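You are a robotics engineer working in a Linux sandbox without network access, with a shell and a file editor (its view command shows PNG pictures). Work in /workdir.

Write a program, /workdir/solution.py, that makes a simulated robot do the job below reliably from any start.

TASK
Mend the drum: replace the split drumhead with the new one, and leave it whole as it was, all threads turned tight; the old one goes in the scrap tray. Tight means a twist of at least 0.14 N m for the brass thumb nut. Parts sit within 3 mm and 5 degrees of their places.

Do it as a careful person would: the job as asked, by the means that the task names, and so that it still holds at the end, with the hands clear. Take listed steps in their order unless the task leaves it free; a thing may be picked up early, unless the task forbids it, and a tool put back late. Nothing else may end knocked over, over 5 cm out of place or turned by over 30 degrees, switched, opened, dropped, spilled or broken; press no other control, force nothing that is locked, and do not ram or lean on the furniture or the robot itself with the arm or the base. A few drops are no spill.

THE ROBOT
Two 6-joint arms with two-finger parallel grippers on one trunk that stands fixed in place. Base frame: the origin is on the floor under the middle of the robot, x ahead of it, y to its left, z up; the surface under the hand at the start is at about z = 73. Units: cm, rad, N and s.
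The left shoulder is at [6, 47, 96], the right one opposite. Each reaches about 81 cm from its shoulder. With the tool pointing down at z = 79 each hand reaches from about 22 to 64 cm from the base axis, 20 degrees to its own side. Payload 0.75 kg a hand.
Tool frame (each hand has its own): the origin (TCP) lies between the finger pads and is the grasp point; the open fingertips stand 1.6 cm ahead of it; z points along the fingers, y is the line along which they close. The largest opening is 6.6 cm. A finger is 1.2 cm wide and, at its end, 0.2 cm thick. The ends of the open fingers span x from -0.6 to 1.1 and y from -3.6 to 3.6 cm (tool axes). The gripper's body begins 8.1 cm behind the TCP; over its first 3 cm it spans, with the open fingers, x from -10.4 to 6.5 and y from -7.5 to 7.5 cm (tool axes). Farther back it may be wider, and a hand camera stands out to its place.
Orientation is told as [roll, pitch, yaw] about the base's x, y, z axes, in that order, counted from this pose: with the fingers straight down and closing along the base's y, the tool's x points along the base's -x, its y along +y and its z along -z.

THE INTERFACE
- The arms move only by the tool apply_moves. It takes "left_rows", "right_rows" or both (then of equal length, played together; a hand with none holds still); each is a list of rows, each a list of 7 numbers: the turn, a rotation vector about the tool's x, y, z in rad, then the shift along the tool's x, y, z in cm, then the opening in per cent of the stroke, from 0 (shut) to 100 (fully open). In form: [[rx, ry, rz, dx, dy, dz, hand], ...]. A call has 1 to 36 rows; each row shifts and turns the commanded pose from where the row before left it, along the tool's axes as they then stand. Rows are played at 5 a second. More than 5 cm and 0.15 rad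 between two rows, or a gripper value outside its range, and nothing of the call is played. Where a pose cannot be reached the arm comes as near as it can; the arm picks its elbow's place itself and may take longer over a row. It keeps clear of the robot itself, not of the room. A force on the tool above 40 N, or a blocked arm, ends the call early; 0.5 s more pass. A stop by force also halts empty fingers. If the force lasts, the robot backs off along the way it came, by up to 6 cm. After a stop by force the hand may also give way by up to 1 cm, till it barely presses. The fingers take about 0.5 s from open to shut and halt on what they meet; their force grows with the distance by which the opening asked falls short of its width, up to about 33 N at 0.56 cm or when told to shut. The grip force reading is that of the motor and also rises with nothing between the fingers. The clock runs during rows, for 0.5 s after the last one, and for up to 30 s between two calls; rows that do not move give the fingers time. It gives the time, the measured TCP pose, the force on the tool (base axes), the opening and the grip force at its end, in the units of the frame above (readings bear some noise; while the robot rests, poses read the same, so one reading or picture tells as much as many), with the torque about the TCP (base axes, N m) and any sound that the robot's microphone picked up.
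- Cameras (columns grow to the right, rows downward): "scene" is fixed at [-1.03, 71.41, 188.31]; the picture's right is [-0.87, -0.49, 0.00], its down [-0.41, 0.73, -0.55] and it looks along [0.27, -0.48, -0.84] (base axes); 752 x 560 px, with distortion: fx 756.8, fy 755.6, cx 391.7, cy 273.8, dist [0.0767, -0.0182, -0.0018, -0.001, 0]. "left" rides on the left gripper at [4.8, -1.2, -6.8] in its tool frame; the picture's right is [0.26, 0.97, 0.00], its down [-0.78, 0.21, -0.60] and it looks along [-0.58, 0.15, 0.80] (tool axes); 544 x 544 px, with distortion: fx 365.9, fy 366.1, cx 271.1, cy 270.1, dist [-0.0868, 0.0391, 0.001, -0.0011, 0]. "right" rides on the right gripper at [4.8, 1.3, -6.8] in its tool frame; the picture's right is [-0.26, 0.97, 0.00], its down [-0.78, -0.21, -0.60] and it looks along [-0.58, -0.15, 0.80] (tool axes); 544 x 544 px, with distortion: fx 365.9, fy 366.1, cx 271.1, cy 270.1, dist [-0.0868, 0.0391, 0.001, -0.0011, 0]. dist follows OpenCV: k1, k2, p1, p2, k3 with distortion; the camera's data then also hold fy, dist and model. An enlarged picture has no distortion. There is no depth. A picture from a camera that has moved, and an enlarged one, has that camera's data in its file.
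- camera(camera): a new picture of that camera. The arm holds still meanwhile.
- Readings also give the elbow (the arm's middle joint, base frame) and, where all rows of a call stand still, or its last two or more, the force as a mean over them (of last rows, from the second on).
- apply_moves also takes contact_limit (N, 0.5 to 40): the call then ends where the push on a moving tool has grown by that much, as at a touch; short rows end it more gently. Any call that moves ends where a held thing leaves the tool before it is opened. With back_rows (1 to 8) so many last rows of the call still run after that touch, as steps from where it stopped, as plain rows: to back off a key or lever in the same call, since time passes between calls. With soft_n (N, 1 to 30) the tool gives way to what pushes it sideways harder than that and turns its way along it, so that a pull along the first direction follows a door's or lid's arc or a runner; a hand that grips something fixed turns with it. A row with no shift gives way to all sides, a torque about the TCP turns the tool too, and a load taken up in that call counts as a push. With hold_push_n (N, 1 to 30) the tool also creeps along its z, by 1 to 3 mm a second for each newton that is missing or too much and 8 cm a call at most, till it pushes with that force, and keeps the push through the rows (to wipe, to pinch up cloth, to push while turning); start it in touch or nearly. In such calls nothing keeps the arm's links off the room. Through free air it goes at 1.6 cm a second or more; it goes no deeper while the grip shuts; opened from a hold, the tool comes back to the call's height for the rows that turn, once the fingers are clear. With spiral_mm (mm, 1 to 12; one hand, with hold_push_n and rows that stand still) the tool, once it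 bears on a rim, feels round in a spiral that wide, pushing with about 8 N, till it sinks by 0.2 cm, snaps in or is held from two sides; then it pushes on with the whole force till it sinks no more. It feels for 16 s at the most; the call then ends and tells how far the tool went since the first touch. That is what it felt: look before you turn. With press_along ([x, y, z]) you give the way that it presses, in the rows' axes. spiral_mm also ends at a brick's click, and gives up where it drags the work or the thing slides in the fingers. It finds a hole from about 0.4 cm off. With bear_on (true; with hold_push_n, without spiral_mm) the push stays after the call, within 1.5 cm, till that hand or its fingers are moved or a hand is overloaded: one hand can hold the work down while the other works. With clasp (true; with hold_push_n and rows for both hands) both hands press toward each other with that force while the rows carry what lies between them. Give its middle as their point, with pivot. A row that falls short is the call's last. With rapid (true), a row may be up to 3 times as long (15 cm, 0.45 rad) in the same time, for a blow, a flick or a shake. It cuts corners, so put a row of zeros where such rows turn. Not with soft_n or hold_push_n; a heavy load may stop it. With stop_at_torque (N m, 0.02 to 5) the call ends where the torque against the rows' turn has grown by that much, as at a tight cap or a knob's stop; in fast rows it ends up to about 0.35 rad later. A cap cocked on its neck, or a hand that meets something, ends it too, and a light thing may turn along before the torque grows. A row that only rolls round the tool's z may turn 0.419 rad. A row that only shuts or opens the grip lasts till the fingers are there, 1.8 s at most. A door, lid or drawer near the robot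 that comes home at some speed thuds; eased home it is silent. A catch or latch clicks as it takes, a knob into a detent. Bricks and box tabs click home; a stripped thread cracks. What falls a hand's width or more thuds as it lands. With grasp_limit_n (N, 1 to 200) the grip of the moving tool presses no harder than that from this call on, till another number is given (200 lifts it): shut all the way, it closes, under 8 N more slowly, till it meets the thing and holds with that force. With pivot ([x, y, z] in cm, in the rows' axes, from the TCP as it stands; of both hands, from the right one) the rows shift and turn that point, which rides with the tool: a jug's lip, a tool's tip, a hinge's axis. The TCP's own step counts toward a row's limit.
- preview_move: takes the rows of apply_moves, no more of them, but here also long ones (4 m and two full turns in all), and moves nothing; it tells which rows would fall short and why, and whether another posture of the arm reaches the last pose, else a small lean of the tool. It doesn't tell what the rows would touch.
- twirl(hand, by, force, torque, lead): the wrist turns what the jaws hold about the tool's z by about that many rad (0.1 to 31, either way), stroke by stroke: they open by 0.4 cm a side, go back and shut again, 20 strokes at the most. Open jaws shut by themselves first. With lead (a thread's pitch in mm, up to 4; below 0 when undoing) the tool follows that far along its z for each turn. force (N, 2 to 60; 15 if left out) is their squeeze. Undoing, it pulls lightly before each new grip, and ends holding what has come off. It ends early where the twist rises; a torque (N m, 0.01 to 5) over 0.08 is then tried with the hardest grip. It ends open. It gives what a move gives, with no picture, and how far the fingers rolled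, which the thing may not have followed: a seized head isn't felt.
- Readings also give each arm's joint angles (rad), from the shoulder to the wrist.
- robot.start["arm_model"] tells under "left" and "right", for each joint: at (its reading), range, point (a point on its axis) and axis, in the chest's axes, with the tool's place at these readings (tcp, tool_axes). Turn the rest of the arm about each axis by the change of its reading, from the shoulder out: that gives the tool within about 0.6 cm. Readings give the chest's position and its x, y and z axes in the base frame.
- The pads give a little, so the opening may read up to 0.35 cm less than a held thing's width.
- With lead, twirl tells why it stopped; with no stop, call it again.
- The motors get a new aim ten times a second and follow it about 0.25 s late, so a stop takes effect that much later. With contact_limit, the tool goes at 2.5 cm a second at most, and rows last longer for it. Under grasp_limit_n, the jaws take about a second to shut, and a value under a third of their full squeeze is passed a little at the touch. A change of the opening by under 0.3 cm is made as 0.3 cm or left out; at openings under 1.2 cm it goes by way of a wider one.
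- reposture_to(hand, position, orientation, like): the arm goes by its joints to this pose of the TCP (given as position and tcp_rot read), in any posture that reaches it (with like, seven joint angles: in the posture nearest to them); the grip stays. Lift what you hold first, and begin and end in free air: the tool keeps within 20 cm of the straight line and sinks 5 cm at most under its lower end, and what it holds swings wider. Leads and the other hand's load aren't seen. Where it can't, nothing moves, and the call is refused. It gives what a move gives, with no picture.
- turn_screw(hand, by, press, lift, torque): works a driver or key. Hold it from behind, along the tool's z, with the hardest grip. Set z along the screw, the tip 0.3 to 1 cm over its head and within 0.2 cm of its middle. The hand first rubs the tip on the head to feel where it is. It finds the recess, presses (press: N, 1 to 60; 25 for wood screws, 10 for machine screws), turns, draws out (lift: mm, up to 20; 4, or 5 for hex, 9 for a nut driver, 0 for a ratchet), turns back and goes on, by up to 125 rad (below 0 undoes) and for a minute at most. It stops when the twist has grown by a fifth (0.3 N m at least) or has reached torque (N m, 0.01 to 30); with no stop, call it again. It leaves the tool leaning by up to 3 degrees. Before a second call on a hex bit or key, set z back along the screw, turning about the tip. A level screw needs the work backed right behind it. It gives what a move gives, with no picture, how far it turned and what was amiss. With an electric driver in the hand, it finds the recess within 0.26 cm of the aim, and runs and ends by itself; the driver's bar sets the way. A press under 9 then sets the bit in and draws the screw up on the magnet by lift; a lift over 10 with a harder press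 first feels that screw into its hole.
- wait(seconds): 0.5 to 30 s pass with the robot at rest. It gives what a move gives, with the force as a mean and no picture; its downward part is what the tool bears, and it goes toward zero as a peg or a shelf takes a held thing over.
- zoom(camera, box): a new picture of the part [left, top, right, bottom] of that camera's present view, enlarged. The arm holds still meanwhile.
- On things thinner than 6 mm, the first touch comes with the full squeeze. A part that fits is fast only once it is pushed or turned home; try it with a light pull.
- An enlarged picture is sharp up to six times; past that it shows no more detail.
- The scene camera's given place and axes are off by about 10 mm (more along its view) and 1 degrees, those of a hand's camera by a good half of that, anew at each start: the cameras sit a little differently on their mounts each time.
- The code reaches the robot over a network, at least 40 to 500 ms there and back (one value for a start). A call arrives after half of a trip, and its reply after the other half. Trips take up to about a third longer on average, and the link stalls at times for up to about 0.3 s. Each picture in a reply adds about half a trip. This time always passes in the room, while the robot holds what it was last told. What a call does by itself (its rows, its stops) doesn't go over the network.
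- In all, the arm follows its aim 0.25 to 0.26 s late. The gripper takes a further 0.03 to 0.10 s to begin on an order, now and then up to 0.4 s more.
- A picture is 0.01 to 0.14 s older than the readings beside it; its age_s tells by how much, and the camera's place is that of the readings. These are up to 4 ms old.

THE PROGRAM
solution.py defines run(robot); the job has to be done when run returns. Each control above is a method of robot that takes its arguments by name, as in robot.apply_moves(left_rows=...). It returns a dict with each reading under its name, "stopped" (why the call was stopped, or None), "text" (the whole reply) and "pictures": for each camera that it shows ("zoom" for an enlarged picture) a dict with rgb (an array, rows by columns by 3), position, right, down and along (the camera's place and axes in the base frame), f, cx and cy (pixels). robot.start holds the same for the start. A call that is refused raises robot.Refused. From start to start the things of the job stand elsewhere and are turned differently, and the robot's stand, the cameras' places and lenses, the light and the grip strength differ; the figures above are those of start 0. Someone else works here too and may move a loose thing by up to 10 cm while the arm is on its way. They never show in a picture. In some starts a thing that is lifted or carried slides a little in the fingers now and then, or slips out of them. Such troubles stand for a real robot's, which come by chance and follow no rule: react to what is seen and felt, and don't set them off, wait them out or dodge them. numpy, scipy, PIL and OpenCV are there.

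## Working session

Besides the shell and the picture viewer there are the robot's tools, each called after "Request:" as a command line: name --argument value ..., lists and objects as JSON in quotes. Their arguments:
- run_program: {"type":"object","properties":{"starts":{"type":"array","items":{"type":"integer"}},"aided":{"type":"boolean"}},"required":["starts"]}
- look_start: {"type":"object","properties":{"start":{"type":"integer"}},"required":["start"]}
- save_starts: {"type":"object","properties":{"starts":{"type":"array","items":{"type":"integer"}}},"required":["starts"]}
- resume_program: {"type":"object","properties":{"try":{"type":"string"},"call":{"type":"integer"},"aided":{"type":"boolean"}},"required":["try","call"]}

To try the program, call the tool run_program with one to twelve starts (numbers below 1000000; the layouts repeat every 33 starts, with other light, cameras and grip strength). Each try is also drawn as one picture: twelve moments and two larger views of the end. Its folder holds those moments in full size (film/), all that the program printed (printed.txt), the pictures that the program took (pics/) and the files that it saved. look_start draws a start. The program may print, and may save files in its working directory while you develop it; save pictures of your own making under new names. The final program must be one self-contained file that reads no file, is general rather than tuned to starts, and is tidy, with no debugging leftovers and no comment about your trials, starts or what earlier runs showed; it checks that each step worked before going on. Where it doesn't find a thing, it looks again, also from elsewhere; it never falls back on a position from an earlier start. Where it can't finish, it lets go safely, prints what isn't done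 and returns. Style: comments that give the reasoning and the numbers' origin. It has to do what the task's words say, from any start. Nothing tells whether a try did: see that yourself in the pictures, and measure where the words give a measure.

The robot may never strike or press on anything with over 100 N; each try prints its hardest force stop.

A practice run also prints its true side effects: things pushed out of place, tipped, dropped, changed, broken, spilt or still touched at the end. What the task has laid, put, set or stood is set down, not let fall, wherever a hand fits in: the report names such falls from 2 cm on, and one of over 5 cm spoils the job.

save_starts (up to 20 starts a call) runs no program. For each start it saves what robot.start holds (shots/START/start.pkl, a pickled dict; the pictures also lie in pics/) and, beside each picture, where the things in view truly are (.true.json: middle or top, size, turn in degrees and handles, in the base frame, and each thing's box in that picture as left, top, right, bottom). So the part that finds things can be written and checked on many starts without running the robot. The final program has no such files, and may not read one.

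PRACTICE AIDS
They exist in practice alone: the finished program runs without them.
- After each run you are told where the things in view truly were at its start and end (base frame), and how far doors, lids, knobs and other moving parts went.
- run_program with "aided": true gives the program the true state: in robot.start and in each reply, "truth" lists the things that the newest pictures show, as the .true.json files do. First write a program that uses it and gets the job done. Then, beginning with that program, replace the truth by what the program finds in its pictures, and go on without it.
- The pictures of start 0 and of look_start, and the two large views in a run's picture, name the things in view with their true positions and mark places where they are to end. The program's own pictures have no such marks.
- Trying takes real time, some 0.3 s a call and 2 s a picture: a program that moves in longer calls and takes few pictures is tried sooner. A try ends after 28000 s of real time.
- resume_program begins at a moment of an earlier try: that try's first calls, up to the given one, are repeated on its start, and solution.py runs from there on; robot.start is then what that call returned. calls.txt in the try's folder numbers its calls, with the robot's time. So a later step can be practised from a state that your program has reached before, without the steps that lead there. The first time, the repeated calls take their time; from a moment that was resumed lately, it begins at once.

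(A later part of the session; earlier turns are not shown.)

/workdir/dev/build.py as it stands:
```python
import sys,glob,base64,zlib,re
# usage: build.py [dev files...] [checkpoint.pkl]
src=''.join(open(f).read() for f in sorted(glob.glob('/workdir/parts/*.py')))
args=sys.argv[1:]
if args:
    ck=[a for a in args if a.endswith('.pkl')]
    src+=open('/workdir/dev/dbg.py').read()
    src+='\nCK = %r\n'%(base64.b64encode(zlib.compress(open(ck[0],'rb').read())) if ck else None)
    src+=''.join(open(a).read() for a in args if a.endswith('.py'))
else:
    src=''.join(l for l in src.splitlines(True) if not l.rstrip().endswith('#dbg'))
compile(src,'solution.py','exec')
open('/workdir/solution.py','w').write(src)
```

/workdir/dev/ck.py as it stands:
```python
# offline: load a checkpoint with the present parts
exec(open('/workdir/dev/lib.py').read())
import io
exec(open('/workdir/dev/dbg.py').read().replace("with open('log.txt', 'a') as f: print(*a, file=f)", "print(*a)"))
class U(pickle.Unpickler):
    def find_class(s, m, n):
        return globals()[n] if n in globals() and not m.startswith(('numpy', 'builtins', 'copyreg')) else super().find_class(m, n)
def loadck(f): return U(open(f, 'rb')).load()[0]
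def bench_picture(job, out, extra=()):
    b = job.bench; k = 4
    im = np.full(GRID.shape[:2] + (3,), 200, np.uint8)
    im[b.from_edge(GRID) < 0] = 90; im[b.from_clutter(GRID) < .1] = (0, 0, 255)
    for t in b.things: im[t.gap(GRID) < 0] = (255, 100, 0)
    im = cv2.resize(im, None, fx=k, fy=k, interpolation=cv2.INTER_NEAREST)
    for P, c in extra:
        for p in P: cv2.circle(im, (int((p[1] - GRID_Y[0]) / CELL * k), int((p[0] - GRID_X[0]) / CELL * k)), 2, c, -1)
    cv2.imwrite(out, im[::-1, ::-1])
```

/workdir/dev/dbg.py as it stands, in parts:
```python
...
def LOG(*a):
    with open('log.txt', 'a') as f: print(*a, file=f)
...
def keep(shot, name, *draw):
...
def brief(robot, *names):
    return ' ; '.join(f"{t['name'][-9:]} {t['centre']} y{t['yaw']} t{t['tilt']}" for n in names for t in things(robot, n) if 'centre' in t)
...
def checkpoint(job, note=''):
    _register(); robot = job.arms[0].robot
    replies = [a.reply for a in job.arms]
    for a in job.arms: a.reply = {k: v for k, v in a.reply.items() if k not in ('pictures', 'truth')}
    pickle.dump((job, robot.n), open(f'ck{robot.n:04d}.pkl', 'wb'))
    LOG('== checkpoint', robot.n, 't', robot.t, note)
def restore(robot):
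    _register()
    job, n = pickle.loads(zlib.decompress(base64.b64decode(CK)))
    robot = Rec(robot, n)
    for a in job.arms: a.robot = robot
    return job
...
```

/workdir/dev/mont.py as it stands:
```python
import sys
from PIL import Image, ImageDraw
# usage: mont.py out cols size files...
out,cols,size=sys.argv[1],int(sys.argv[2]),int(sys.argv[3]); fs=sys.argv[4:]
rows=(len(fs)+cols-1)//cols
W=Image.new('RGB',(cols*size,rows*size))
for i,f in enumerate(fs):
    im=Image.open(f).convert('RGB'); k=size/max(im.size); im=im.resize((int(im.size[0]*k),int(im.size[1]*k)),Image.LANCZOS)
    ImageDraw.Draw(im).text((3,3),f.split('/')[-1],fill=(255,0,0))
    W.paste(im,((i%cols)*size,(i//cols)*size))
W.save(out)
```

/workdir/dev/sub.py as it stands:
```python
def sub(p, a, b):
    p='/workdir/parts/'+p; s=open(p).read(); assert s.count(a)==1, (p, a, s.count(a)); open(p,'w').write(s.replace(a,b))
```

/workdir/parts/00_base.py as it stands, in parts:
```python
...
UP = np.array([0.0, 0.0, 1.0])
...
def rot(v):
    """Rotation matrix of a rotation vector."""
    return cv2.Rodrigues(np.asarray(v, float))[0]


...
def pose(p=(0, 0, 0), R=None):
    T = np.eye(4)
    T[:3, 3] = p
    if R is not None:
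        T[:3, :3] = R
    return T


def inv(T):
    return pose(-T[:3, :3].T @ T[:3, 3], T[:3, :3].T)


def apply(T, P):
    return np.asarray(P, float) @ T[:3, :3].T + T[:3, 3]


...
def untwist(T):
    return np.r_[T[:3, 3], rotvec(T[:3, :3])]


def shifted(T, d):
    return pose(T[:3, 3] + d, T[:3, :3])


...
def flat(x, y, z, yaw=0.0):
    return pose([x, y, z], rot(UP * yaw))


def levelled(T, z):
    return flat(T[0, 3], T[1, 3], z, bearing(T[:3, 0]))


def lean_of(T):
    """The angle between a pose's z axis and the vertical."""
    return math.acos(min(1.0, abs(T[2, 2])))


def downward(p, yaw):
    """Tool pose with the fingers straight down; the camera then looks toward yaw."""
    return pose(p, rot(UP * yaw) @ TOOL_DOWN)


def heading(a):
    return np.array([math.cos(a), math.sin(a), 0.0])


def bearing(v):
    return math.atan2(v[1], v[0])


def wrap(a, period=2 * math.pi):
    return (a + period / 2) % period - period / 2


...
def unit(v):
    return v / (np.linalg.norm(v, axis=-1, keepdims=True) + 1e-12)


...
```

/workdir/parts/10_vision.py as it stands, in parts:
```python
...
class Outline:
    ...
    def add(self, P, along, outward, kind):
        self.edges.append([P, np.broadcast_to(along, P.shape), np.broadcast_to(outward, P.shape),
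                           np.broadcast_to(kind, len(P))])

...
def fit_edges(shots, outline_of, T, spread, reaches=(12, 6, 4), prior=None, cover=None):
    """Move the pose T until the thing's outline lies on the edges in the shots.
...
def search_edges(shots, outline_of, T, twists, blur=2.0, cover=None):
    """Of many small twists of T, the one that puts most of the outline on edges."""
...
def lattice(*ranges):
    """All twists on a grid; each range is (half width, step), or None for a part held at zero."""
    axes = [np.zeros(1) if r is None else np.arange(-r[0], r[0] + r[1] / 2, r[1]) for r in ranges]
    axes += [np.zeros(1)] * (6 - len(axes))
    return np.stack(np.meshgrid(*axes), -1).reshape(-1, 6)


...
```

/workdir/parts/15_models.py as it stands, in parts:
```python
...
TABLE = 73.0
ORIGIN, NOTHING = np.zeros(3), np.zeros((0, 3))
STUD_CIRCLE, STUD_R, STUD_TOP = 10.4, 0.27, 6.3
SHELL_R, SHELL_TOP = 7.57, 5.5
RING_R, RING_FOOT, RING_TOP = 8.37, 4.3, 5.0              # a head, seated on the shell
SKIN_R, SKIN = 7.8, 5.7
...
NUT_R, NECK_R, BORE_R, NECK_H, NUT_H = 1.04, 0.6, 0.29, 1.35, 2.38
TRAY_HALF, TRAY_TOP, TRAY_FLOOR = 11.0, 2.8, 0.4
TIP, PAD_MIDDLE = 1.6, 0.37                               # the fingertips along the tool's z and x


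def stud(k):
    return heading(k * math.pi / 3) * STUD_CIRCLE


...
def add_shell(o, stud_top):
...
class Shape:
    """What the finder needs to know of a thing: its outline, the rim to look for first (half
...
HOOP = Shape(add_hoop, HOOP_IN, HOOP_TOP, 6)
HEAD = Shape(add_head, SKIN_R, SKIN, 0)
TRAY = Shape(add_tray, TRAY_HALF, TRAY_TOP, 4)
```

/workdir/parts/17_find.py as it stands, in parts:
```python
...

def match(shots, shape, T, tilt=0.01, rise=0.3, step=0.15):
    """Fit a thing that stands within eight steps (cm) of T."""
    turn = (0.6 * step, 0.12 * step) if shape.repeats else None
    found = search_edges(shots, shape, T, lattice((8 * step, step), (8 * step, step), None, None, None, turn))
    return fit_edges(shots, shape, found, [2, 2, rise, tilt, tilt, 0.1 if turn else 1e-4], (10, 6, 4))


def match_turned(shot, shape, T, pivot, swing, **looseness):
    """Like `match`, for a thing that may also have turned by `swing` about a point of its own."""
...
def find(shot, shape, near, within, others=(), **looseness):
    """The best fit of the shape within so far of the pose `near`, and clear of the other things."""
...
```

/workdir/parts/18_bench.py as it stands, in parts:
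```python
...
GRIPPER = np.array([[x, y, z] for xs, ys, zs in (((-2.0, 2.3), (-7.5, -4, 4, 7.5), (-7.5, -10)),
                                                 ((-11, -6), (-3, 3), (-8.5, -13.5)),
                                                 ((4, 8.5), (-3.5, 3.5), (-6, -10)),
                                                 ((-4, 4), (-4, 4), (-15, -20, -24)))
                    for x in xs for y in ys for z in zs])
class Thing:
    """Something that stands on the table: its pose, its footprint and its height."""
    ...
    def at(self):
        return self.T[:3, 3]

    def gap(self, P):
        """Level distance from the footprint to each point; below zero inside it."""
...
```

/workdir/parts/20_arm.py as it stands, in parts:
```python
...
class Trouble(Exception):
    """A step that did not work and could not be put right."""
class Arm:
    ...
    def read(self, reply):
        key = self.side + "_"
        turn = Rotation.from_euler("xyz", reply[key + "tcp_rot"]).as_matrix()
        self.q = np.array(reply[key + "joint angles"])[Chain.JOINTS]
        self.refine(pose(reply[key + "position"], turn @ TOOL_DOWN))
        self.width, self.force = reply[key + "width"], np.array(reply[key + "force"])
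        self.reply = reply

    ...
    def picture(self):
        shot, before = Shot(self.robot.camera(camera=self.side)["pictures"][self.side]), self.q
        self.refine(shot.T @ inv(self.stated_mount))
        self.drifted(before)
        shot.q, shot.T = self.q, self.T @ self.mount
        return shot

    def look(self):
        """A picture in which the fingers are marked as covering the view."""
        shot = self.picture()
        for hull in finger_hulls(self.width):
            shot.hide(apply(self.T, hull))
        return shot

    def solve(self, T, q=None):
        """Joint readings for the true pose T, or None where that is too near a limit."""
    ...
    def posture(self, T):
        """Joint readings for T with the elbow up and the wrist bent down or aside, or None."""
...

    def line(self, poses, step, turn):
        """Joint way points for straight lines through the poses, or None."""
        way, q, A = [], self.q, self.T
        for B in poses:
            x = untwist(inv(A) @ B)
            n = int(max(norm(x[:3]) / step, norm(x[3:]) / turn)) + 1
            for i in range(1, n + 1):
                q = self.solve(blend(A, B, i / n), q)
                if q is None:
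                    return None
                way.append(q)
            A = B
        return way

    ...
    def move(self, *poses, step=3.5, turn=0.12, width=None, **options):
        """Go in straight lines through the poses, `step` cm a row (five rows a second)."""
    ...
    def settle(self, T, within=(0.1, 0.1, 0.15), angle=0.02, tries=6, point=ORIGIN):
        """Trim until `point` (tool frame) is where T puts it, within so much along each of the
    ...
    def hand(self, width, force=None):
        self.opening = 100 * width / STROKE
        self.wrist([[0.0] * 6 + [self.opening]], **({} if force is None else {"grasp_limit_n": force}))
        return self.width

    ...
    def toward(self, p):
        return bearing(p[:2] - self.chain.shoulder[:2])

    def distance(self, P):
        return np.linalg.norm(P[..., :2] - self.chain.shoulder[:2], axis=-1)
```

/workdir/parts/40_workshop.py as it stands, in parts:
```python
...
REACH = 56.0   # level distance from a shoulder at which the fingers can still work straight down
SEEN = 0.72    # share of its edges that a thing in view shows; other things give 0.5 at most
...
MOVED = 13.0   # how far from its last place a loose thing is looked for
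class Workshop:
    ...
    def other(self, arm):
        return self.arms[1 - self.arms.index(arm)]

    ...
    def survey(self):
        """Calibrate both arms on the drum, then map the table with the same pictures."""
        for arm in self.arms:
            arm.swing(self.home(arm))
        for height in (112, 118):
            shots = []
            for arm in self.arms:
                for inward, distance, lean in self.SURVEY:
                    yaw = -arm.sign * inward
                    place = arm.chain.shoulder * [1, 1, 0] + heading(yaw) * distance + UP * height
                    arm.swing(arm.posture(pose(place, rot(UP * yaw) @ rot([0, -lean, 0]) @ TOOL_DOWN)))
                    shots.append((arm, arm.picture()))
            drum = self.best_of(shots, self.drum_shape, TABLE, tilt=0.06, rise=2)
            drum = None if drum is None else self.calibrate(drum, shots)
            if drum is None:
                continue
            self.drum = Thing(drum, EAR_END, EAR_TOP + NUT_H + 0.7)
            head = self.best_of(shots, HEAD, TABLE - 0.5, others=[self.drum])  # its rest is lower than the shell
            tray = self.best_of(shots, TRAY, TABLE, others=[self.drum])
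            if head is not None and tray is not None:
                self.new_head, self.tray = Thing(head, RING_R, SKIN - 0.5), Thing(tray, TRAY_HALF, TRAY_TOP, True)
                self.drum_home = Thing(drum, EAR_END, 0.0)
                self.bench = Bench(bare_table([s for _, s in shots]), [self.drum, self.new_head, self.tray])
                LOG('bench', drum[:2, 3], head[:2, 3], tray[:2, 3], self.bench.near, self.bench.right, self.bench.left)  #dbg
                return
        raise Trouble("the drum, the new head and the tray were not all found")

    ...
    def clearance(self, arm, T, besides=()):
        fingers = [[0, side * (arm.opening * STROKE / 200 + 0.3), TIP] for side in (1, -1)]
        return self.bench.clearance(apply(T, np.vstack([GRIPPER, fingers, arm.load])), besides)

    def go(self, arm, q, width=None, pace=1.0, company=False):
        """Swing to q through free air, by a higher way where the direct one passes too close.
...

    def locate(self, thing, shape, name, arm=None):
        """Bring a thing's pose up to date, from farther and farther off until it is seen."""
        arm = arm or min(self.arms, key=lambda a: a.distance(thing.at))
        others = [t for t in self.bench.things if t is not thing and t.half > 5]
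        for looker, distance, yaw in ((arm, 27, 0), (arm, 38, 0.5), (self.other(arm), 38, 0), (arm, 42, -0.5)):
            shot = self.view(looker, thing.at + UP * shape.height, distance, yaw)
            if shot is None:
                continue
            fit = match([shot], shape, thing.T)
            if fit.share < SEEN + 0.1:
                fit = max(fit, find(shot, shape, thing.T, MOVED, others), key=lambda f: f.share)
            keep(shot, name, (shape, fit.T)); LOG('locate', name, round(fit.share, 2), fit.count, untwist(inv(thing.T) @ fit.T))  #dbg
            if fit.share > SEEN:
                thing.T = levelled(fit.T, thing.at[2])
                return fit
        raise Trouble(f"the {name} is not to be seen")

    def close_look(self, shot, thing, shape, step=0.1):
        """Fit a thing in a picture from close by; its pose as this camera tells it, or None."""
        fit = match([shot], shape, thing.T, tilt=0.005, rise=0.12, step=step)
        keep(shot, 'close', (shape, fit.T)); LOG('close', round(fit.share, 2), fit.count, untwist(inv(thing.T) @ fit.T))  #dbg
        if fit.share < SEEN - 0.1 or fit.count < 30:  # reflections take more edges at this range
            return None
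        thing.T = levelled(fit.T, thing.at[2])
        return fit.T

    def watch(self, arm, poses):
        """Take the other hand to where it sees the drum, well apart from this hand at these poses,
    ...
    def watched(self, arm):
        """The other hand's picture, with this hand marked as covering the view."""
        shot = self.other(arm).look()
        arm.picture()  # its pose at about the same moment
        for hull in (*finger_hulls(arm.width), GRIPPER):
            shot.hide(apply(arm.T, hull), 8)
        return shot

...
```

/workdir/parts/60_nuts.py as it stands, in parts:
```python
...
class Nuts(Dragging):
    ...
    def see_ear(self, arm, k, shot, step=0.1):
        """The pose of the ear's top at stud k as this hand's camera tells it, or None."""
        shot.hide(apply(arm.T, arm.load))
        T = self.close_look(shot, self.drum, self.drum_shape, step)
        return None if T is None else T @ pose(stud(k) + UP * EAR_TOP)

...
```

```bash
cd /workdir && python3 - <<'EOF'
exec(open('dev/sub.py').read())
sub('40_workshop.py','''    def close_look(self, shot, thing, shape, step=0.1):
        """Fit a thing in a picture from close by; its pose as this camera tells it, or None."""
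        fit = match([shot], shape, thing.T, tilt=0.005, rise=0.12, step=step)
''','''    def close_look(self, shot, thing, shape, pivot=ORIGIN, swing=0.0, step=0.1, tilt=0.005, rise=0.12):
        """Fit a thing in a picture from close by; its pose as this camera tells it, or None."""
        fit = match_turned(shot, shape, thing.T, pivot, swing, tilt=tilt, rise=rise, step=step)
''')
sub('60_nuts.py','''self.close_look(shot, self.drum, self.drum_shape, step)''','''self.close_look(shot, self.drum, self.drum_shape, stud(k), 0.17, step)''')
sub('20_arm.py','''    def line(self, poses, step, turn):''','''    def through(self, poses):
        """The posture for the first of the poses from which the others follow in turn, or None."""
        first = q = self.posture(poses[0])
        for T in poses[1:]:
            before, q = q, None if q is None else self.solve(T, q)
            if q is None or np.abs(q - before).max() > 1.0:
                return None
        return first

    def line(self, poses, step, turn):''')
EOF
cat > parts/75_heads.py <<'EOF'


# ---------------------------------------------------------------- the drumheads
# A head is too wide for the jaws, so it is taken from the side, between its ring's foot and its
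# skin. Poses here are told in a level frame under the head, with x along the hand's way in.

DIP = 0.61      # the hand's slope on its way in: its rail then clears nuts and tray by a centimetre
ALIGNED = 0.09  # once squeezed, the head turns until the hand slopes this much against it
TILT = 0.21     # a head slopes this much as it leaves the shell or meets it
EDGE_OPEN = 3.9
EDGE_FORCE = 13
HEAD_CORNERS = np.array([heading(a) * RING_R + UP * RING_FOOT for a in np.arange(12) * math.pi / 6])


def sideways(r, z, dip, side, width):
    """The tool pose with the lower fingertip r short of the middle, at height z."""
    along, x = rot([0, dip, 0])[:, 0], np.array([0.0, side, 0.0])
    middle = np.array([-r, 0, z]) + rot([0, dip, 0])[:, 2] * width / 2
    return pose(middle - TIP * along - PAD_MIDDLE * x, np.c_[x, np.cross(along, x), along])


def edge_grip(dip, side, depth):
    """The tool pose with the lower pad under the ring by `depth` and the upper tip on the skin."""
    width = (SKIN - RING_FOOT + depth * math.sin(dip)) / math.cos(dip)
    return sideways(RING_R - depth * math.cos(dip), RING_FOOT - depth * math.sin(dip), dip, side, width)


def tilted(angle, r, z):
    """A head raised at its near side, about a level line r beyond its middle and at height z."""
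    return pose([r, 0, z], rot([0, angle, 0])) @ pose([-r, 0, -z])


def holds_head(arm):
    return 0.9 < arm.width < 3.0


def lifting_way(side, depth, support):
    """Over the start, the start, the grip, then up: the head pivots on its support's far rim
    while the hand levels out, so that the ring does not bind on the shell."""
    G = edge_grip(DIP, side, depth)
    start = shifted(G, [-2.8 - depth, 0, 0])
    rising = [tilted(TILT * t, support, SHELL_TOP) @ edge_grip(DIP + t * t * (ALIGNED - DIP), side, depth)
              for t in (0.35, 0.7, 1.0)]
    return [shifted(start, UP * 6), start, G, *rising, shifted(rising[-1], UP * 5)]


def tray_way(side, depth):
    """Over the tray, down till the far edge is on its floor, then the open hand lowers the near
    edge, steep enough for the tray's rim, and draws out."""
    floor = pose([1.0, 0, TRAY_FLOOR - RING_FOOT])
    G = floor @ tilted(0.45, RING_R, RING_FOOT) @ edge_grip(ALIGNED, side, depth)
    low = [sideways(r, z, dip, side, 3.0) for r, z, dip in ((5.9, 4.2, 0.7), (6.6, 1.9, 0.82), (8.2, 3.0, 0.82))]
    return [shifted(G, UP * 6), shifted(G, UP * 0.8), G, *low, shifted(low[-1], UP * 7)]


def seating_way(side, depth):
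    """Over the shell, the far ring down beyond its rim and drawn back against it; then the open
    hand takes its lower fingertip out over the near rim, lowers the ring and draws out."""
    G = tilted(TILT, SHELL_R, SHELL_TOP) @ edge_grip(ALIGNED, side, depth)
    low = [sideways(r, z, dip, side, 3.0) for r, z, dip in ((7.9, 6.0, 0.45), (8.0, 3.9, DIP), (11.0, 3.9, DIP))]
    return [shifted(G, [1.0, 0, 4.5]), shifted(G, [1.0, 0, 1.8]), shifted(G, [0.9, 0, 0.1]),
            shifted(G, [-0.1, 0, -0.1]), *low, shifted(low[-1], UP * 7)]


class Heads(Hoops):

    def way_in(self, arm, base, way, between_studs, target):
        """The frame, turned about `base`, in which this arm can go the way with the most room;
        returns that room (at most 2.5 cm, less a cost for awkward postures) and the frame."""
        if between_studs:  # the fingers pass between two studs within 0.2 rad of the middle
            yaws = np.add.outer((np.arange(6) + 0.5) * math.pi / 3, (-0.2, -0.1, 0, 0.1, 0.2)).ravel()
        else:
            yaws = np.arange(0, 2 * math.pi, 0.13)
        best = -np.inf, None
        for yaw in yaws:
            frame = base @ flat(0, 0, 0, yaw)
            across = abs(wrap(bearing(frame[:3, 0]) - arm.toward(base[:3, 3])))
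            poses = [frame @ T for T in way]
            room = min(2.5, *(self.bench.clearance(apply(T, GRIPPER)) for T in poses))
            score = room - 0.8 * abs(across - 0.9) - 0.02 * arm.distance(apply(poses[1], -UP * 20))
            if room > 0.3 and score > best[0] and arm.through(poses) is not None:
                best = score, frame
        return best

    def plan_carry(self, source, goal, lifting, laying):
        """The arm, the side its camera is on, and the frames for taking a head and laying it down."""
        options = []
        for arm in self.arms:
            for side in (1, -1):
                a, A = self.way_in(arm, source.T, lifting(side), source is self.drum, source)
                b, B = self.way_in(arm, goal.T, laying(side), goal is self.drum, goal) if A is not None else (a, A)
                LOG('plan', arm.side, side, a, b)  #dbg
                options.append((a + b, len(options), arm, side, A, B))
        if max(options)[0] == -np.inf:
            raise Trouble("there is no room for the hand beside a drumhead")
        return max(options)[2:]

    def lift_head(self, arm, thing, shape, frame, way):
        """Take a head by its edge and lift it; False where it was not there or is not held."""
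        yaw = bearing(frame[:3, 0])
        self.go(arm, arm.through([frame @ T for T in way]), EDGE_OPEN)
        arm.move(frame @ way[1], step=1.5)
        T = self.close_look(arm.look(), thing, shape, step=0.15, tilt=0.015, rise=0.5)
        if T is None:
            arm.move(frame @ way[0])
            return False
        # Tilt errors of this view grow with distance, so go by where it shows the near edge.
        edge = apply(T, (rot(-UP * bearing(T[:3, 0])) @ heading(yaw)) * -RING_R + UP * RING_FOOT)
        frame = flat(*(edge + heading(yaw) * RING_R - UP * RING_FOOT), yaw)
        arm.settle(frame @ way[1], (0.5, 0.25, 0.5), tries=2)
        arm.move(frame @ way[2], step=0.6)
        arm.settle(frame @ way[2], (0.3, 0.2, 0.12), point=UP * TIP)
        arm.hand(0, EDGE_FORCE)
        LOG('edge', arm.width, untwist(inv(frame @ way[2]) @ arm.T), brief(arm.robot, 'head', 'shell')); keep(arm.look(), 'edge')  #dbg
        arm.move(*[frame @ T for T in way[3:6]], step=0.5, turn=0.05)
        keep(arm.look(), 'edge'); LOG('raised', arm.width, untwist(inv(frame @ way[5]) @ arm.T), brief(arm.robot, 'head', 'shell'))  #dbg
        arm.move(frame @ way[6], step=0.8)
        keep(arm.look(), 'edge'); LOG('lifted', arm.width, brief(arm.robot, 'head', 'shell', 'rest'))  #dbg
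        if not holds_head(arm):
            arm.hand(EDGE_OPEN)
        return holds_head(arm) and arm.opening == 0

    def scrap_old_head(self):
        depth = 0.7  # the lower fingertip then stops 2 mm short of the shell
        self.locate(self.tray, TRAY, "tray")
        self.locate(self.drum, self.drum_shape, "drum")
        arm, side, A, B = self.plan_carry(self.drum, self.tray, lambda s: lifting_way(s, depth, SHELL_R),
                                          lambda s: tray_way(s, depth))
        LOG('old head', arm.side, side, bearing(A[:3, 0]), bearing(B[:3, 0]))  #dbg
        if not self.lift_head(arm, self.drum, self.drum_shape, A, lifting_way(side, depth, SHELL_R)):
            raise Trouble("the old head could not be lifted")
        self.head_on, arm.load = False, apply(inv(edge_grip(ALIGNED, side, depth)), HEAD_CORNERS)
        way = [B @ T for T in tray_way(side, depth)]
        self.go(arm, arm.through(way), pace=0.6)
        arm.move(way[1], step=1.0)
        arm.move(way[2], step=0.3)
        keep(arm.look(), 'edge'); LOG('in tray', arm.width, brief(arm.robot, 'split'))  #dbg
        arm.hand(3.0)
        arm.load = NOTHING
        for T in way[3:6]:
            arm.move(T, step=0.5, turn=0.05)
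            keep(arm.look(), 'edge'); LOG('lower', untwist(inv(T) @ arm.T), brief(arm.robot, 'split', 'tray'))  #dbg
        arm.move(way[6], step=1.5)

    def seat_new_head(self):
        depth = 1.2
        self.locate(self.new_head, HEAD, "new head")
        self.locate(self.drum, self.drum_shape, "drum")
        self.new_head.half = REST_R  # what stays behind
        arm, side, A, B = self.plan_carry(self.new_head, self.drum, lambda s: lifting_way(s, depth, REST_R),
                                          lambda s: seating_way(s, depth))
        LOG('new head', arm.side, side, bearing(A[:3, 0]), bearing(B[:3, 0]))  #dbg
        if not self.lift_head(arm, self.new_head, HEAD, A, lifting_way(side, depth, REST_R)):
            raise Trouble("the new head could not be lifted")
        grip = edge_grip(ALIGNED, side, depth)
        arm.load = apply(inv(grip), HEAD_CORNERS)
        way = seating_way(side, depth)
        self.watch(arm, [B @ T for T in way])
        drum = match([self.other(arm).look()], self.drum_shape, self.drum.T)
        B = flat(*drum.T[:3, 3], bearing(B[:3, 0]))
        self.go(arm, arm.through([B @ T for T in way]), pace=0.6, company=True)
        arm.move(B @ way[1], step=0.8)
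        self.tmp = arm, side, B, depth; checkpoint(self, 'head over drum')  #dbg
        shot = self.watched(arm)
        fit = match([shot], HEAD, arm.T @ inv(grip), step=0.25, tilt=0.1, rise=1.0)
        keep(shot, 'whead', (HEAD, fit.T)); LOG('head seen', drum.share, fit.share, fit.count, untwist(grip @ inv(arm.T) @ fit.T), brief(arm.robot, 'new', 'shell'))  #dbg
        # Keep the hand's attitude; shift it by what the far rim's point of the head is off.
        far = np.array([SHELL_R, 0, SHELL_TOP])
        off = apply(fit.T, far) - apply(arm.T @ inv(grip), far)
        way = [shifted(B @ T, -off) for T in way]
        arm.settle(way[1], (0.2, 0.3, 0.3), 0.01, tries=3, point=apply(inv(grip), far))
        for i, T in enumerate(way[2:7]):
            if i == 2:
                arm.hand(3.0)
                arm.load = NOTHING
            arm.move(T, step=0.3, turn=0.04)
            keep(self.watched(arm), 'seat'); LOG('seat', i, arm.width, untwist(inv(T) @ arm.T), brief(arm.robot, 'new', 'shell'))  #dbg
        arm.move(way[7], step=1.5)
        self.head_on = True
EOF
python3 - <<'EOF'
exec(open('/workdir/dev/sub.py').read())
sub('15_models.py','''TRAY_HALF, TRAY_TOP, TRAY_FLOOR = 11.0, 2.8, 0.4
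''','''TRAY_HALF, TRAY_TOP, TRAY_FLOOR = 11.0, 2.8, 0.4
REST_R, REST_TOP = 5.0, 5.0                               # the block under the new head
''')
EOF
cat > dev/t13.py <<'EOF'
exec(open('/workdir/dev/ck.py').read())
class Job(Heads): pass
job = loadck('runs/024_start11/ck0423.pkl')
t=time.time()
arm, side, A, B = job.plan_carry(job.drum, job.tray, lambda s: lifting_way(s, .7, SHELL_R), lambda s: tray_way(s, .7))
print(time.time()-t, arm.side, side, np.degrees([bearing(A[:3, 0]), bearing(B[:3, 0])]), arm.through([A @ T for T in lifting_way(side, .7, SHELL_R)]), arm.through([B @ T for T in tray_way(side, .7)]))
job.new_head.half = 5
arm, side, A, B = job.plan_carry(job.new_head, job.drum, lambda s: lifting_way(s, 1.2, 5), lambda s: seating_way(s, 1.2))
print(arm.side, side, np.degrees([bearing(A[:3, 0]), bearing(B[:3, 0])]), arm.through([A @ T for T in lifting_way(side, .7, SHELL_R)]), arm.through([B @ T for T in seating_way(side, .7)]))
for w in (lifting_way(1, .7, SHELL_R), tray_way(1, .7), seating_way(1, 1.2)):
    print([round(apply(T, GRIPPER)[:, 2].min(), 1) for T in w])
EOF
python3 dev/t13.py
```

```text
plan left 1 0.08260643039412563 1.62581970240856
plan left -1 0.06818280818793454 1.611773079890757
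plan right 1 0.16059034064987565 -inf
plan right -1 0.283344038635329 -inf
8.209803104400635 left 1 [-100.9   -64.53] [0.411 0.729 1.491 1.204 1.062 2.64 ] [-0.129  0.497  1.867  1.411  0.988  2.466]
plan left 1 -inf -inf
plan left -1 -inf -inf
plan right 1 1.428994501179065 -0.013497431840020502
plan right -1 1.736929663860054 -0.0011962298892701506
right -1 [52.139 84.829] [-0.314  0.258  2.499  1.655  0.89   2.014] [0.484 0.659 1.839 1.888 0.995 2.184]
[np.float64(9.9), np.float64(3.9), np.float64(3.9), np.float64(5.1), np.float64(4.9), np.float64(3.7), np.float64(8.7)]
[np.float64(12.2), np.float64(7.0), np.float64(6.2), np.float64(5.5), np.float64(4.5), np.float64(5.6), np.float64(12.6)]
[np.float64(8.0), np.float64(5.3), np.float64(3.6), np.float64(3.4), np.float64(4.6), np.float64(4.2), np.float64(4.2), np.float64(11.2)]
```

```bash
cd /workdir && python3 - <<'EOF'
exec(open('/workdir/dev/sub.py').read())
sub('75_heads.py','''        best = -np.inf, None
        for yaw in yaws:''','''        options = []
        for yaw in yaws:''')
sub('75_heads.py','''            score = room - 0.8 * abs(across - 0.9) - 0.02 * arm.distance(apply(poses[1], -UP * 20))
            if room > 0.3 and score > best[0] and arm.through(poses) is not None:
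                best = score, frame
        return best
''','''            wrist = arm.distance(apply(poses[2], -UP * 20))
            if room > 0.3 and wrist < REACH + 3:
                options.append((room - 0.8 * abs(across - 0.9) - 0.02 * wrist, yaw, frame, poses))
        for score, _, frame, poses in sorted(options, reverse=True):
            if arm.through(poses) is not None:
                return score, frame
        return -np.inf, None
''')
EOF
python3 dev/t13.py | head -5
cat > dev/e15.py <<'EOF'
class Job(Heads): pass
def run(robot):
    job = restore(robot); robot = job.arms[0].robot
    job.scrap_old_head()
    checkpoint(job, 'old head in tray')
    job.seat_new_head()
    checkpoint(job, 'new head on')
    job.locate(job.drum, job.drum_shape, 'drum'); LOG(brief(robot, 'new', 'shell'))
EOF
python3 dev/build.py dev/e15.py runs/024_start11/ck0423.pkl
```

```text
plan left 1 0.06443795147363174 1.62581970240856
plan left -1 0.050276823269862936 1.611773079890757
plan right 1 0.10712525091505742 -inf
plan right -1 0.229206214871309 -inf
0.4584982395172119 left 1 [-100.9   -64.53] [0.411 0.729 1.491 1.204 1.062 2.64 ] [-0.129  0.497  1.867  1.411  0.988  2.466]
```

Request:
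resume_program --try "024_start11" --call 423 --aided true

```text
start 11: the program ran to its end; ended at 1011 s after 78 calls; force stops 0; side effects: none; picture: runs/026_start11/film.png
truly, at the start (base frame, cm): blue drum shell middle [47.5, -3.8, 76.2], turned -132.0 degrees; drum hoop middle [47.5, -3.8, 79.0], turned -132.0 degrees; new drumhead middle [47.0, -32.1, 77.5], turned -92.0 degrees; brass thumb nut middle [45.4, -14.0, 79.5], turned -132.0 degrees; brass thumb nut middle [55.3, -10.8, 79.5], turned -132.0 degrees; brass thumb nut middle [57.4, -0.6, 79.5], turned -132.0 degrees; brass thumb nut middle [49.6, 6.3, 79.5], turned -132.0 degrees; brass thumb nut middle [39.8, 3.1, 79.5], turned -132.0 degrees; brass thumb nut middle [37.6, -7.1, 79.5], turned -132.0 degrees; split drumhead middle [47.5, -3.8, 78.0], turned -132.0 degrees; drum scrap top [55.7, 29.8, 73.4], turned -92.0 degrees
truly, at the end (base frame, cm): blue drum shell middle [44.1, -2.8, 76.2], turned 12.0 degrees; drum hoop middle [46.4, -58.8, 73.9], turned -51.0 degrees; new drumhead middle [44.3, -2.0, 78.8], turned -57.0 degrees; brass thumb nut middle [43.6, -18.9, 74.2], turned -42.0 degrees; brass thumb nut middle [43.1, 14.6, 74.2], turned 7.0 degrees; brass thumb nut middle [32.9, 10.2, 74.2], turned 85.0 degrees; brass thumb nut middle [35.6, -14.7, 74.2], turned 74.0 degrees; brass thumb nut middle [33.0, 4.1, 74.2], turned -41.0 degrees; brass thumb nut middle [32.6, -10.0, 74.2], turned -96.0 degrees; split drumhead middle [56.5, 28.2, 74.1], turned 44.0 degrees; drum scrap top [55.7, 29.8, 73.4], turned -92.0 degrees; round wooden rest middle [47.0, -32.1, 75.5], turned -92.0 degrees
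```

```bash
cd /workdir && grep -v -e settled -e '^go' -e ^plan runs/026_start11/log.txt | sed 's/rum shell/S/' | cut -c1-260; ls runs/026_start11/*.jpg | xargs -n1 basename | tr '\n' ' '
```

```text
[1] locate tray 1.0 71 [-0.562 -1.054 -0.262 -0.     0.001  0.001]
[2] locate drum 0.92 276 [ 0.251  0.429 -0.116  0.006 -0.006  0.028]
old head left 1 -1.7332065615402776 -1.2555266979475523
[3] close 0.95 250 [ 0.092  0.002 -0.026  0.006  0.006 -0.001]
edge 2.18 [ 0.157  0.006  0.044 -0.001  0.005 -0.009]  drumhead [47.0, -32.1, 77.5] y-92.0 t0 ;  drumhead [44.5, -0.9, 78.0] y15.0 t0 ; S [44.5, -0.9, 76.2] y15.0 t0
[4] [5] raised 1.36 [-0.022  0.031  0.11   0.     0.     0.009]  drumhead [47.0, -32.1, 77.5] y-92.0 t0 ;  drumhead [44.5, -1.0, 79.5] y15.0 t12 ; S [44.4, -0.8, 76.2] y15.0 t0
[6] lifted 1.29  drumhead [47.0, -32.1, 77.5] y-92.0 t0 ;  drumhead [44.5, -0.5, 82.6] y15.0 t23 ; S [44.4, -0.4, 76.2] y15.0 t0
[7] in tray 1.36  drumhead [56.6, 27.9, 77.8] y42.0 t27
[8] lower [-0.206 -0.301  0.118  0.001 -0.004  0.004]  drumhead [56.5, 28.1, 76.1] y44.0 t14 ; crap tray [55.7, 29.8, 74.4] y-92.0 t0
[9] lower [0.166 0.021 0.148 0.007 0.009 0.001]  drumhead [56.7, 28.3, 75.0] y43.0 t6 ; crap tray [55.7, 29.8, 74.4] y-92.0 t0
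[10] lower [-0.33   0.034  0.277  0.003 -0.006  0.006]  drumhead [56.5, 28.2, 74.1] y44.0 t0 ; crap tray [55.7, 29.8, 74.4] y-92.0 t0
== checkpoint 453 t 921.9 old head in tray
[11] locate new head 1.0 180 [-0.07   0.31  -0.002 -0.001  0.004  0.   ]
[12] locate drum 0.91 186 [ 0.008 -0.565 -0.244 -0.008  0.007  0.011]
new head right -1 0.9099992176059272 1.5178458846333152
[13] close 0.95 151 [ 0.211  0.428  0.038  0.011 -0.006 -0.   ]
edge 2.57 [ 0.154 -0.069  0.039  0.002  0.004  0.001]  drumhead [47.1, -32.1, 77.5] y-92.0 t0 ;  drumhead [56.5, 28.2, 74.1] y44.0 t0 ; S [44.4, -0.4, 76.2] y15.0 t0
[14] [15] raised 1.33 [ 0.182 -0.159  0.21   0.005 -0.002 -0.003]  drumhead [47.0, -32.1, 78.5] y-92.0 t12 ;  drumhead [56.5, 28.2, 74.1] y44.0 t0 ; S [44.4, -0.4, 76.2] y15.0 t0
[16] lifted 1.21  drumhead [46.5, -32.3, 82.6] y-91.0 t19 ;  drumhead [56.5, 28.2, 74.1] y44.0 t0 ; S [44.4, -0.4, 76.2] y15.0 t0 ; oden rest [47.0, -32.1, 75.5] y-92.0 t0
watch 31 0.25 20.325744456543553
== checkpoint 474 t 970.7 head over drum
[17] head seen 0.9010989010989011 0.9615384615384616 130 [-1.12   0.135 -0.688  0.012  0.079 -0.   ]  drumhead [44.6, 0.0, 80.9] y-56.0 t16 ; S [44.4, -0.4, 76.2] y15.0 t0
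[18] seat 0 1.21 [ 0.136 -0.447  0.053  0.008  0.004 -0.003]  drumhead [44.8, 0.7, 80.2] y-56.0 t19 ; S [44.4, -0.4, 76.2] y15.0 t0
[19] seat 1 1.25 [-0.243 -0.266  0.292  0.008 -0.005 -0.008]  drumhead [44.3, 0.0, 80.1] y-56.0 t17 ; S [44.4, -0.4, 76.2] y15.0 t0
[20] seat 2 3.04 [ 0.094  0.422 -0.044  0.001  0.001  0.009]  drumhead [44.5, -0.7, 79.3] y-56.0 t10 ; S [44.4, -0.8, 76.2] y15.0 t0
[21] seat 3 3.0 [ 0.448 -0.648 -0.367  0.004  0.012 -0.008]  drumhead [44.6, -0.1, 78.8] y-55.0 t7 ; S [44.4, -0.8, 76.2] y15.0 t0
[22] seat 4 2.92 [-0.093 -1.215  0.339  0.017 -0.004 -0.015]  drumhead [44.4, -1.8, 78.8] y-57.0 t7 ; S [44.2, -2.6, 76.2] y13.0 t0
== checkpoint 495 t 993.6 new head on
[23] locate drum 0.66 256 [-0.064  2.201  0.826  0.002  0.006 -0.085]
[24] locate drum 0.77 276 [-0.199  2.256  0.946 -0.004 -0.004 -0.061]
 drumhead [44.3, -2.0, 78.8] y-57.0 t7 ; S [44.1, -2.8, 76.2] y12.0 t0
k001_tray.jpg k002_drum.jpg k003_close.jpg k004_edge.jpg k005_edge.jpg k006_edge.jpg k007_edge.jpg k008_edge.jpg k009_edge.jpg k010_edge.jpg k011_newhead.jpg k012_drum.jpg k013_close.jpg k014_edge.jpg k015_edge.jpg k016_edge.jpg k017_whead.jpg k018_seat.jpg k019_seat.jpg k020_seat.jpg k021_seat.jpg k022_seat.jpg k023_drum.jpg k024_drum.jpg 
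```

```bash
cd /workdir/runs/026_start11; python3 ../../dev/mont.py ../../dev/m0.png 4 450 k003_close.jpg k006_edge.jpg k012_drum.jpg k016_edge.jpg k017_whead.jpg k019_seat.jpg k020_seat.jpg k021_seat.jpg
```

```text
(no output)
```

View /workdir/dev/m0.png

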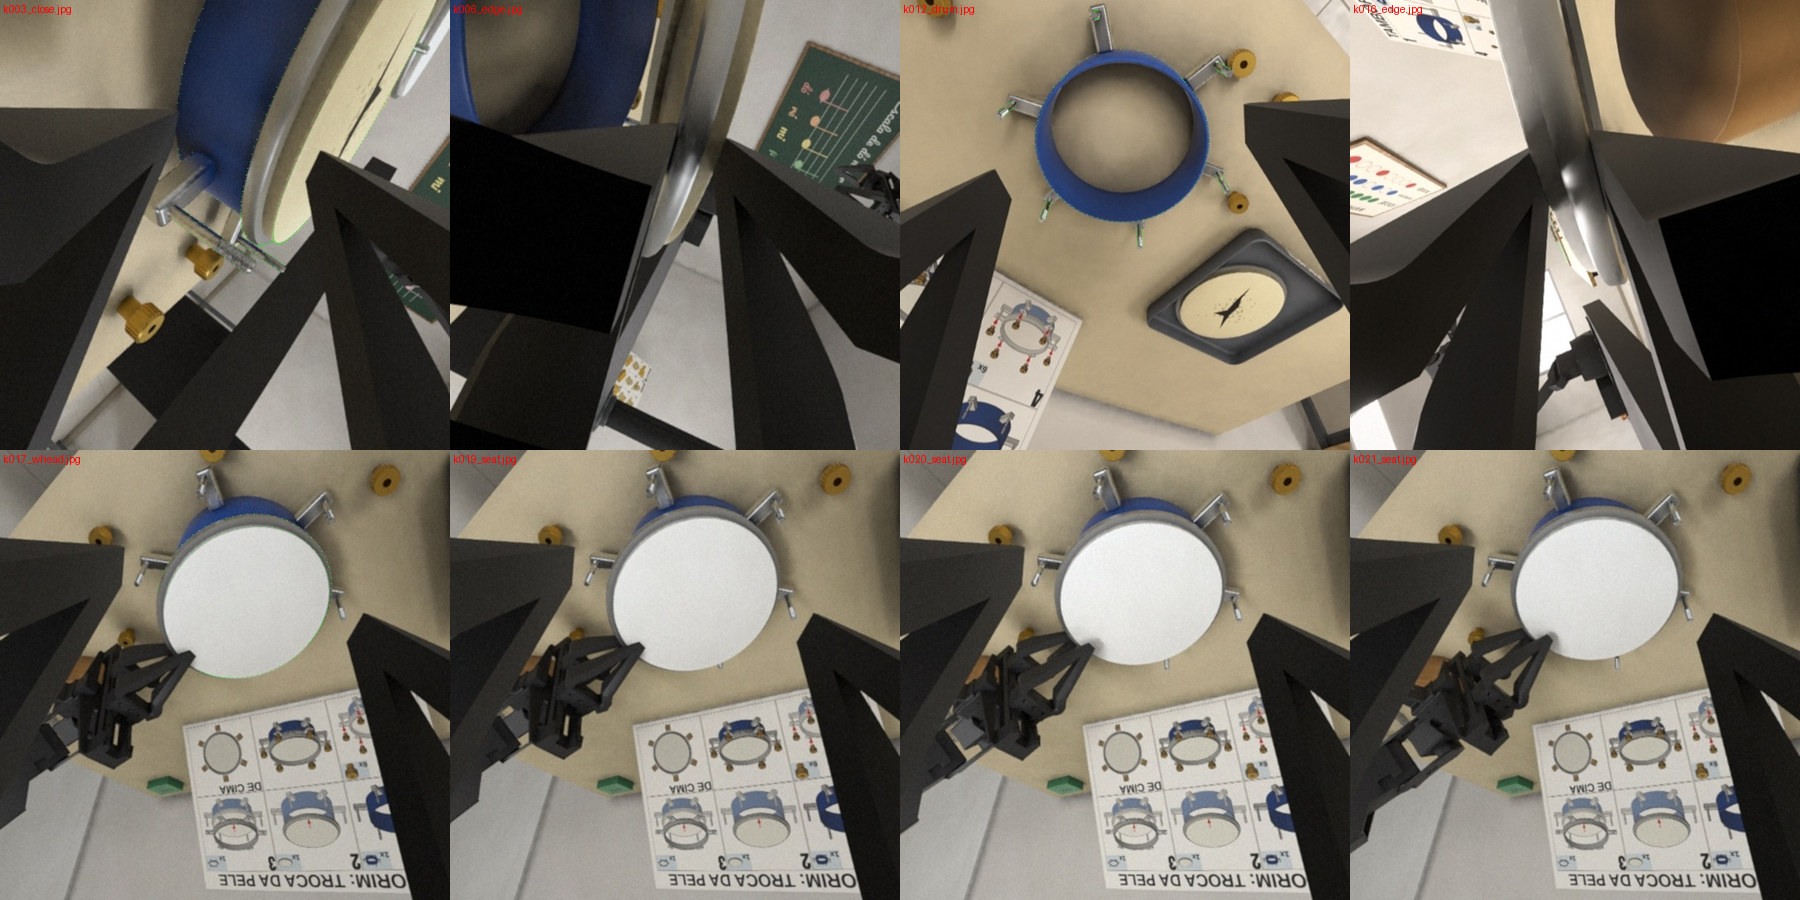

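```bash
cd /workdir && python3 - <<'EOF'
exec(open('/workdir/dev/sub.py').read())
sub('40_workshop.py','''    def locate(self, thing, shape, name, arm=None):''','''    def locate(self, thing, shape, name, arm=None, **looseness):''')
sub('40_workshop.py','''            fit = match([shot], shape, thing.T)
            if fit.share < SEEN + 0.1:
                fit = max(fit, find(shot, shape, thing.T, MOVED, others), key=lambda f: f.share)
''','''            fit = match([shot], shape, thing.T, **looseness)
            if fit.share < SEEN + 0.13:
                fit = max(fit, find(shot, shape, thing.T, MOVED, others, **looseness), key=lambda f: f.share)
''')
sub('40_workshop.py','''                thing.T = levelled(fit.T, thing.at[2])
                return fit
''','''                thing.T = levelled(fit.T, thing.at[2])
                return fit.T, shot
''')
sub('40_workshop.py','''        """Bring a thing's pose up to date, from farther and farther off until it is seen."""''',
'''        """Bring a thing's pose up to date, from farther and farther off until it is seen. Returns
        the pose as fitted, with its tilt and height, and the picture."""''')
sub('40_workshop.py','''        others = [t for t in self.bench.things if t is not thing and t.half > 5]''',
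'''        others = [t for t in self.bench.things if t.half > REST_R and t.gap(thing.at) > 0]''')
sub('15_models.py','''HEAD = Shape(''','''SHELL = Shape(lambda o: add_shell(o, STUD_TOP), SHELL_R, SHELL_TOP, 6)
HEAD = Shape(''')
sub('75_heads.py','''    low = [sideways(r, z, dip, side, 3.0) for r, z, dip in ((7.9, 6.0, 0.45), (8.0, 3.9, DIP), (11.0, 3.9, DIP))]
    return [shifted(G, [1.0, 0, 4.5]), shifted(G, [1.0, 0, 1.8]), shifted(G, [0.9, 0, 0.1]),
            shifted(G, [-0.1, 0, -0.1]), *low, shifted(low[-1], UP * 7)]
''','''    low = [sideways(r, z, dip, side, 4.6) for r, z, dip in ((7.7, 6.0, 0.36), (8.1, 3.8, 0.52), (12.0, 3.8, DIP))]
    return [shifted(G, [1.3, 0, 6.5]), shifted(G, [1.3, 0, 4.0]), shifted(G, [1.1, 0, 0]),
            shifted(G, [-0.1, 0, 0]), *low, shifted(low[-1], UP * 7)]
''')
sub('75_heads.py','''        # Keep the hand's attitude; shift it by what the far rim's point of the head is off.
        far = np.array([SHELL_R, 0, SHELL_TOP])
        off = apply(fit.T, far) - apply(arm.T @ inv(grip), far)
        way = [shifted(B @ T, -off) for T in way]
        arm.settle(way[1], (0.2, 0.3, 0.3), 0.01, tries=3, point=apply(inv(grip), far))
        for i, T in enumerate(way[2:7]):
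            if i == 2:
                arm.hand(3.0)
                arm.load = NOTHING
            arm.move(T, step=0.3, turn=0.04)
''','''        # The far side sags until the shell bears it: go by the near edge, and sideways by the middle.
        near = np.array([-RING_R, 0, RING_FOOT])
        seen, expected = inv(B) @ fit.T, inv(B) @ arm.T @ inv(grip)
        off = apply(seen, near) - apply(expected, near)
        off[1] = (apply(seen, UP * SKIN) - apply(expected, UP * SKIN))[1]
        way = [B @ shifted(T, -off) for T in way]
        LOG('off', off)  #dbg
        arm.settle(way[1], (0.2, 0.3, 0.3), 0.01, tries=3, point=apply(inv(grip), UP * SKIN))
        for i, T in enumerate(way[2:7]):
            if i == 2:
                arm.hand(3.0)
                arm.load = NOTHING
            arm.move(T, step=0.3, turn=0.04, width=4.6 if i >= 2 else None)
''')
sub('75_heads.py','''        arm.move(way[7], step=1.5)
        self.head_on = True
''','''        arm.move(way[7], step=1.5)
        checkpoint(self, 'head laid')  #dbg
        self.centre_head()

    def centre_head(self):
        """A head that lies off the middle rides on the shell's rim and hangs low on the side where
        it juts out. Pushed in from there, it drops over the rim."""
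        for _ in range(6):
            head = Thing(self.drum.T, RING_R, SKIN)
            T, shot = self.locate(head, HEAD, "new head", step=0.25, tilt=0.15, rise=1.0)
            middle = apply(T, UP * SKIN)
            LOG('centre', lean_of(T), middle, brief(self.arms[0].robot, 'new', 'shell'))  #dbg
            if lean_of(T) < 0.035 and middle[2] < TABLE + SKIN + 0.35:
                self.head_on = True
                return
            low = unit(T[:3, 2] * [1, 1, 0])
            guess = flat(*(middle - 0.7 * low)[:2], TABLE, bearing(self.drum.T[:3, 0]))
            shell = match_turned(shot, SHELL, guess, ORIGIN, 0.17, cover=(HEAD, T))
            keep(shot, 'shell', (SHELL, shell.T)); LOG('shell', shell.share, shell.count, shell.T[:3, 3], low)  #dbg
            self.drum.T = levelled(shell.T, TABLE) if shell.share > 0.6 else guess
            self.push_head(T, low, np.clip((middle - self.drum.at) @ low, 0.3, 3.0) + 0.4)
        raise Trouble("the new head does not sit on the shell")

    def push_head(self, T, low, by):
        """Push the head at T in from the side `low` with the shut fingers, clear of the studs."""
        from_stud = wrap(bearing(low) - bearing(self.drum.T[:3, 0]), math.pi / 3)
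        out = heading(bearing(low) - from_stud + math.copysign(max(abs(from_stud), 0.26), from_stud))
        tip = apply(T, UP * RING_FOOT + RING_R * unit(out @ T[:3, :3] * [1, 1, 0])) + 0.4 * out - 0.1 * UP
        for lean in (0.0, 0.15, 0.3, 0.45, 0.6):
            for arm in sorted(self.arms, key=lambda a: a.distance(tip)):
                R = rot(np.cross(heading(arm.toward(tip)), UP) * lean) @ downward(tip, bearing(-out))[:3, :3]
                G = pose(tip - R[:, 2] * TIP, R)
                way = [shifted(G, d) for d in (low * 0.9 + UP * 5, low * 0.9, -low * by, low * 0.5, low * 0.9 + UP * 5)]
                q = arm.through(way)
                if q is not None:
                    self.go(arm, q, 0.0)
                    arm.move(way[1], step=1.0)
                    arm.settle(way[1], (0.3, 0.3, 0.2), tries=2)
                    arm.move(way[2], step=0.25)
                    LOG('push', arm.side, lean, by, untwist(inv(way[2]) @ arm.T), brief(arm.robot, 'new', 'shell'))  #dbg
                    arm.move(*way[3:], step=1.0)
                    return
        raise Trouble("the new head lies askew, out of reach")
''')
sub('17_find.py','''def match(shots, shape, T, tilt=0.01, rise=0.3, step=0.15):''','''def match(shots, shape, T, tilt=0.01, rise=0.3, step=0.15, cover=None):''')
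sub('17_find.py','''    found = search_edges(shots, shape, T, lattice((8 * step, step), (8 * step, step), None, None, None, turn))
    return fit_edges(shots, shape, found, [2, 2, rise, tilt, tilt, 0.1 if turn else 1e-4], (10, 6, 4))''',
'''    twists = lattice((8 * step, step), (8 * step, step), None, None, None, turn)
    found = search_edges(shots, shape, T, twists, cover=cover)
    return fit_edges(shots, shape, found, [2, 2, rise, tilt, tilt, 0.1 if turn else 1e-4], (10, 6, 4), cover=cover)''')
sub('75_heads.py','''        self.head_on, arm.load = False, apply(inv(edge_grip(ALIGNED, side, depth)), HEAD_CORNERS)''','''        self.head_on, arm.load = False, apply(inv(edge_grip(SAGGED, side, depth)), HEAD_CORNERS)''')
sub('75_heads.py','''        arm.load = apply(inv(grip), HEAD_CORNERS)
        way = seating_way''','''        arm.load = apply(inv(edge_grip(SAGGED, side, depth)), HEAD_CORNERS)
        way = seating_way''')
sub('75_heads.py','''TILT = 0.21 ''','''SAGGED = -0.1   # and this much where its far side hangs free
TILT = 0.21 ''')
EOF
cat > dev/e16.py <<'EOF'
class Job(Heads): pass
def run(robot):
    job = restore(robot); robot = job.arms[0].robot
    job.seat_new_head()
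    checkpoint(job, 'new head on')
    job.locate(job.drum, job.drum_shape, 'drum'); LOG(brief(robot, 'new', 'shell'))
EOF
python3 dev/build.py dev/e16.py runs/026_start11/ck0453.pkl
```

```text
(no output)
```

Request:
resume_program --try "026_start11" --call 453 --aided true

```text
start 11: the program ran to its end; ended at 1077 s after 71 calls; force stops 0; side effects: none; picture: runs/027_start11/film.png
truly, at the start (base frame, cm): blue drum shell middle [47.5, -3.8, 76.2], turned -132.0 degrees; drum hoop middle [47.5, -3.8, 79.0], turned -132.0 degrees; new drumhead middle [47.0, -32.1, 77.5], turned -92.0 degrees; brass thumb nut middle [45.4, -14.0, 79.5], turned -132.0 degrees; brass thumb nut middle [55.3, -10.8, 79.5], turned -132.0 degrees; brass thumb nut middle [57.4, -0.6, 79.5], turned -132.0 degrees; brass thumb nut middle [49.6, 6.3, 79.5], turned -132.0 degrees; brass thumb nut middle [39.8, 3.1, 79.5], turned -132.0 degrees; brass thumb nut middle [37.6, -7.1, 79.5], turned -132.0 degrees; split drumhead middle [47.5, -3.8, 78.0], turned -132.0 degrees; drum scrap top [55.7, 29.8, 73.4], turned -92.0 degrees
truly, at the end (base frame, cm): blue drum shell middle [44.4, -6.9, 76.2], turned 13.0 degrees; drum hoop middle [46.4, -58.8, 73.9], turned -51.0 degrees; new drumhead middle [44.5, -6.9, 78.0], turned -49.0 degrees; brass thumb nut middle [43.6, -18.9, 74.2], turned -42.0 degrees; brass thumb nut middle [43.1, 14.6, 74.2], turned 7.0 degrees; brass thumb nut middle [32.9, 10.2, 74.2], turned 85.0 degrees; brass thumb nut middle [35.4, -15.1, 74.2], turned 69.0 degrees; brass thumb nut middle [33.0, 4.1, 74.2], turned -41.0 degrees; brass thumb nut middle [32.6, -10.0, 74.2], turned -96.0 degrees; split drumhead middle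 [56.5, 28.2, 74.1], turned 44.0 degrees; drum scrap top [55.7, 29.8, 73.4], turned -92.0 degrees; round wooden rest middle [47.0, -32.1, 75.5], turned -92.0 degrees; drum leaflet middle [79.4, -10.2, 86.3], turned -100.0 degrees
```

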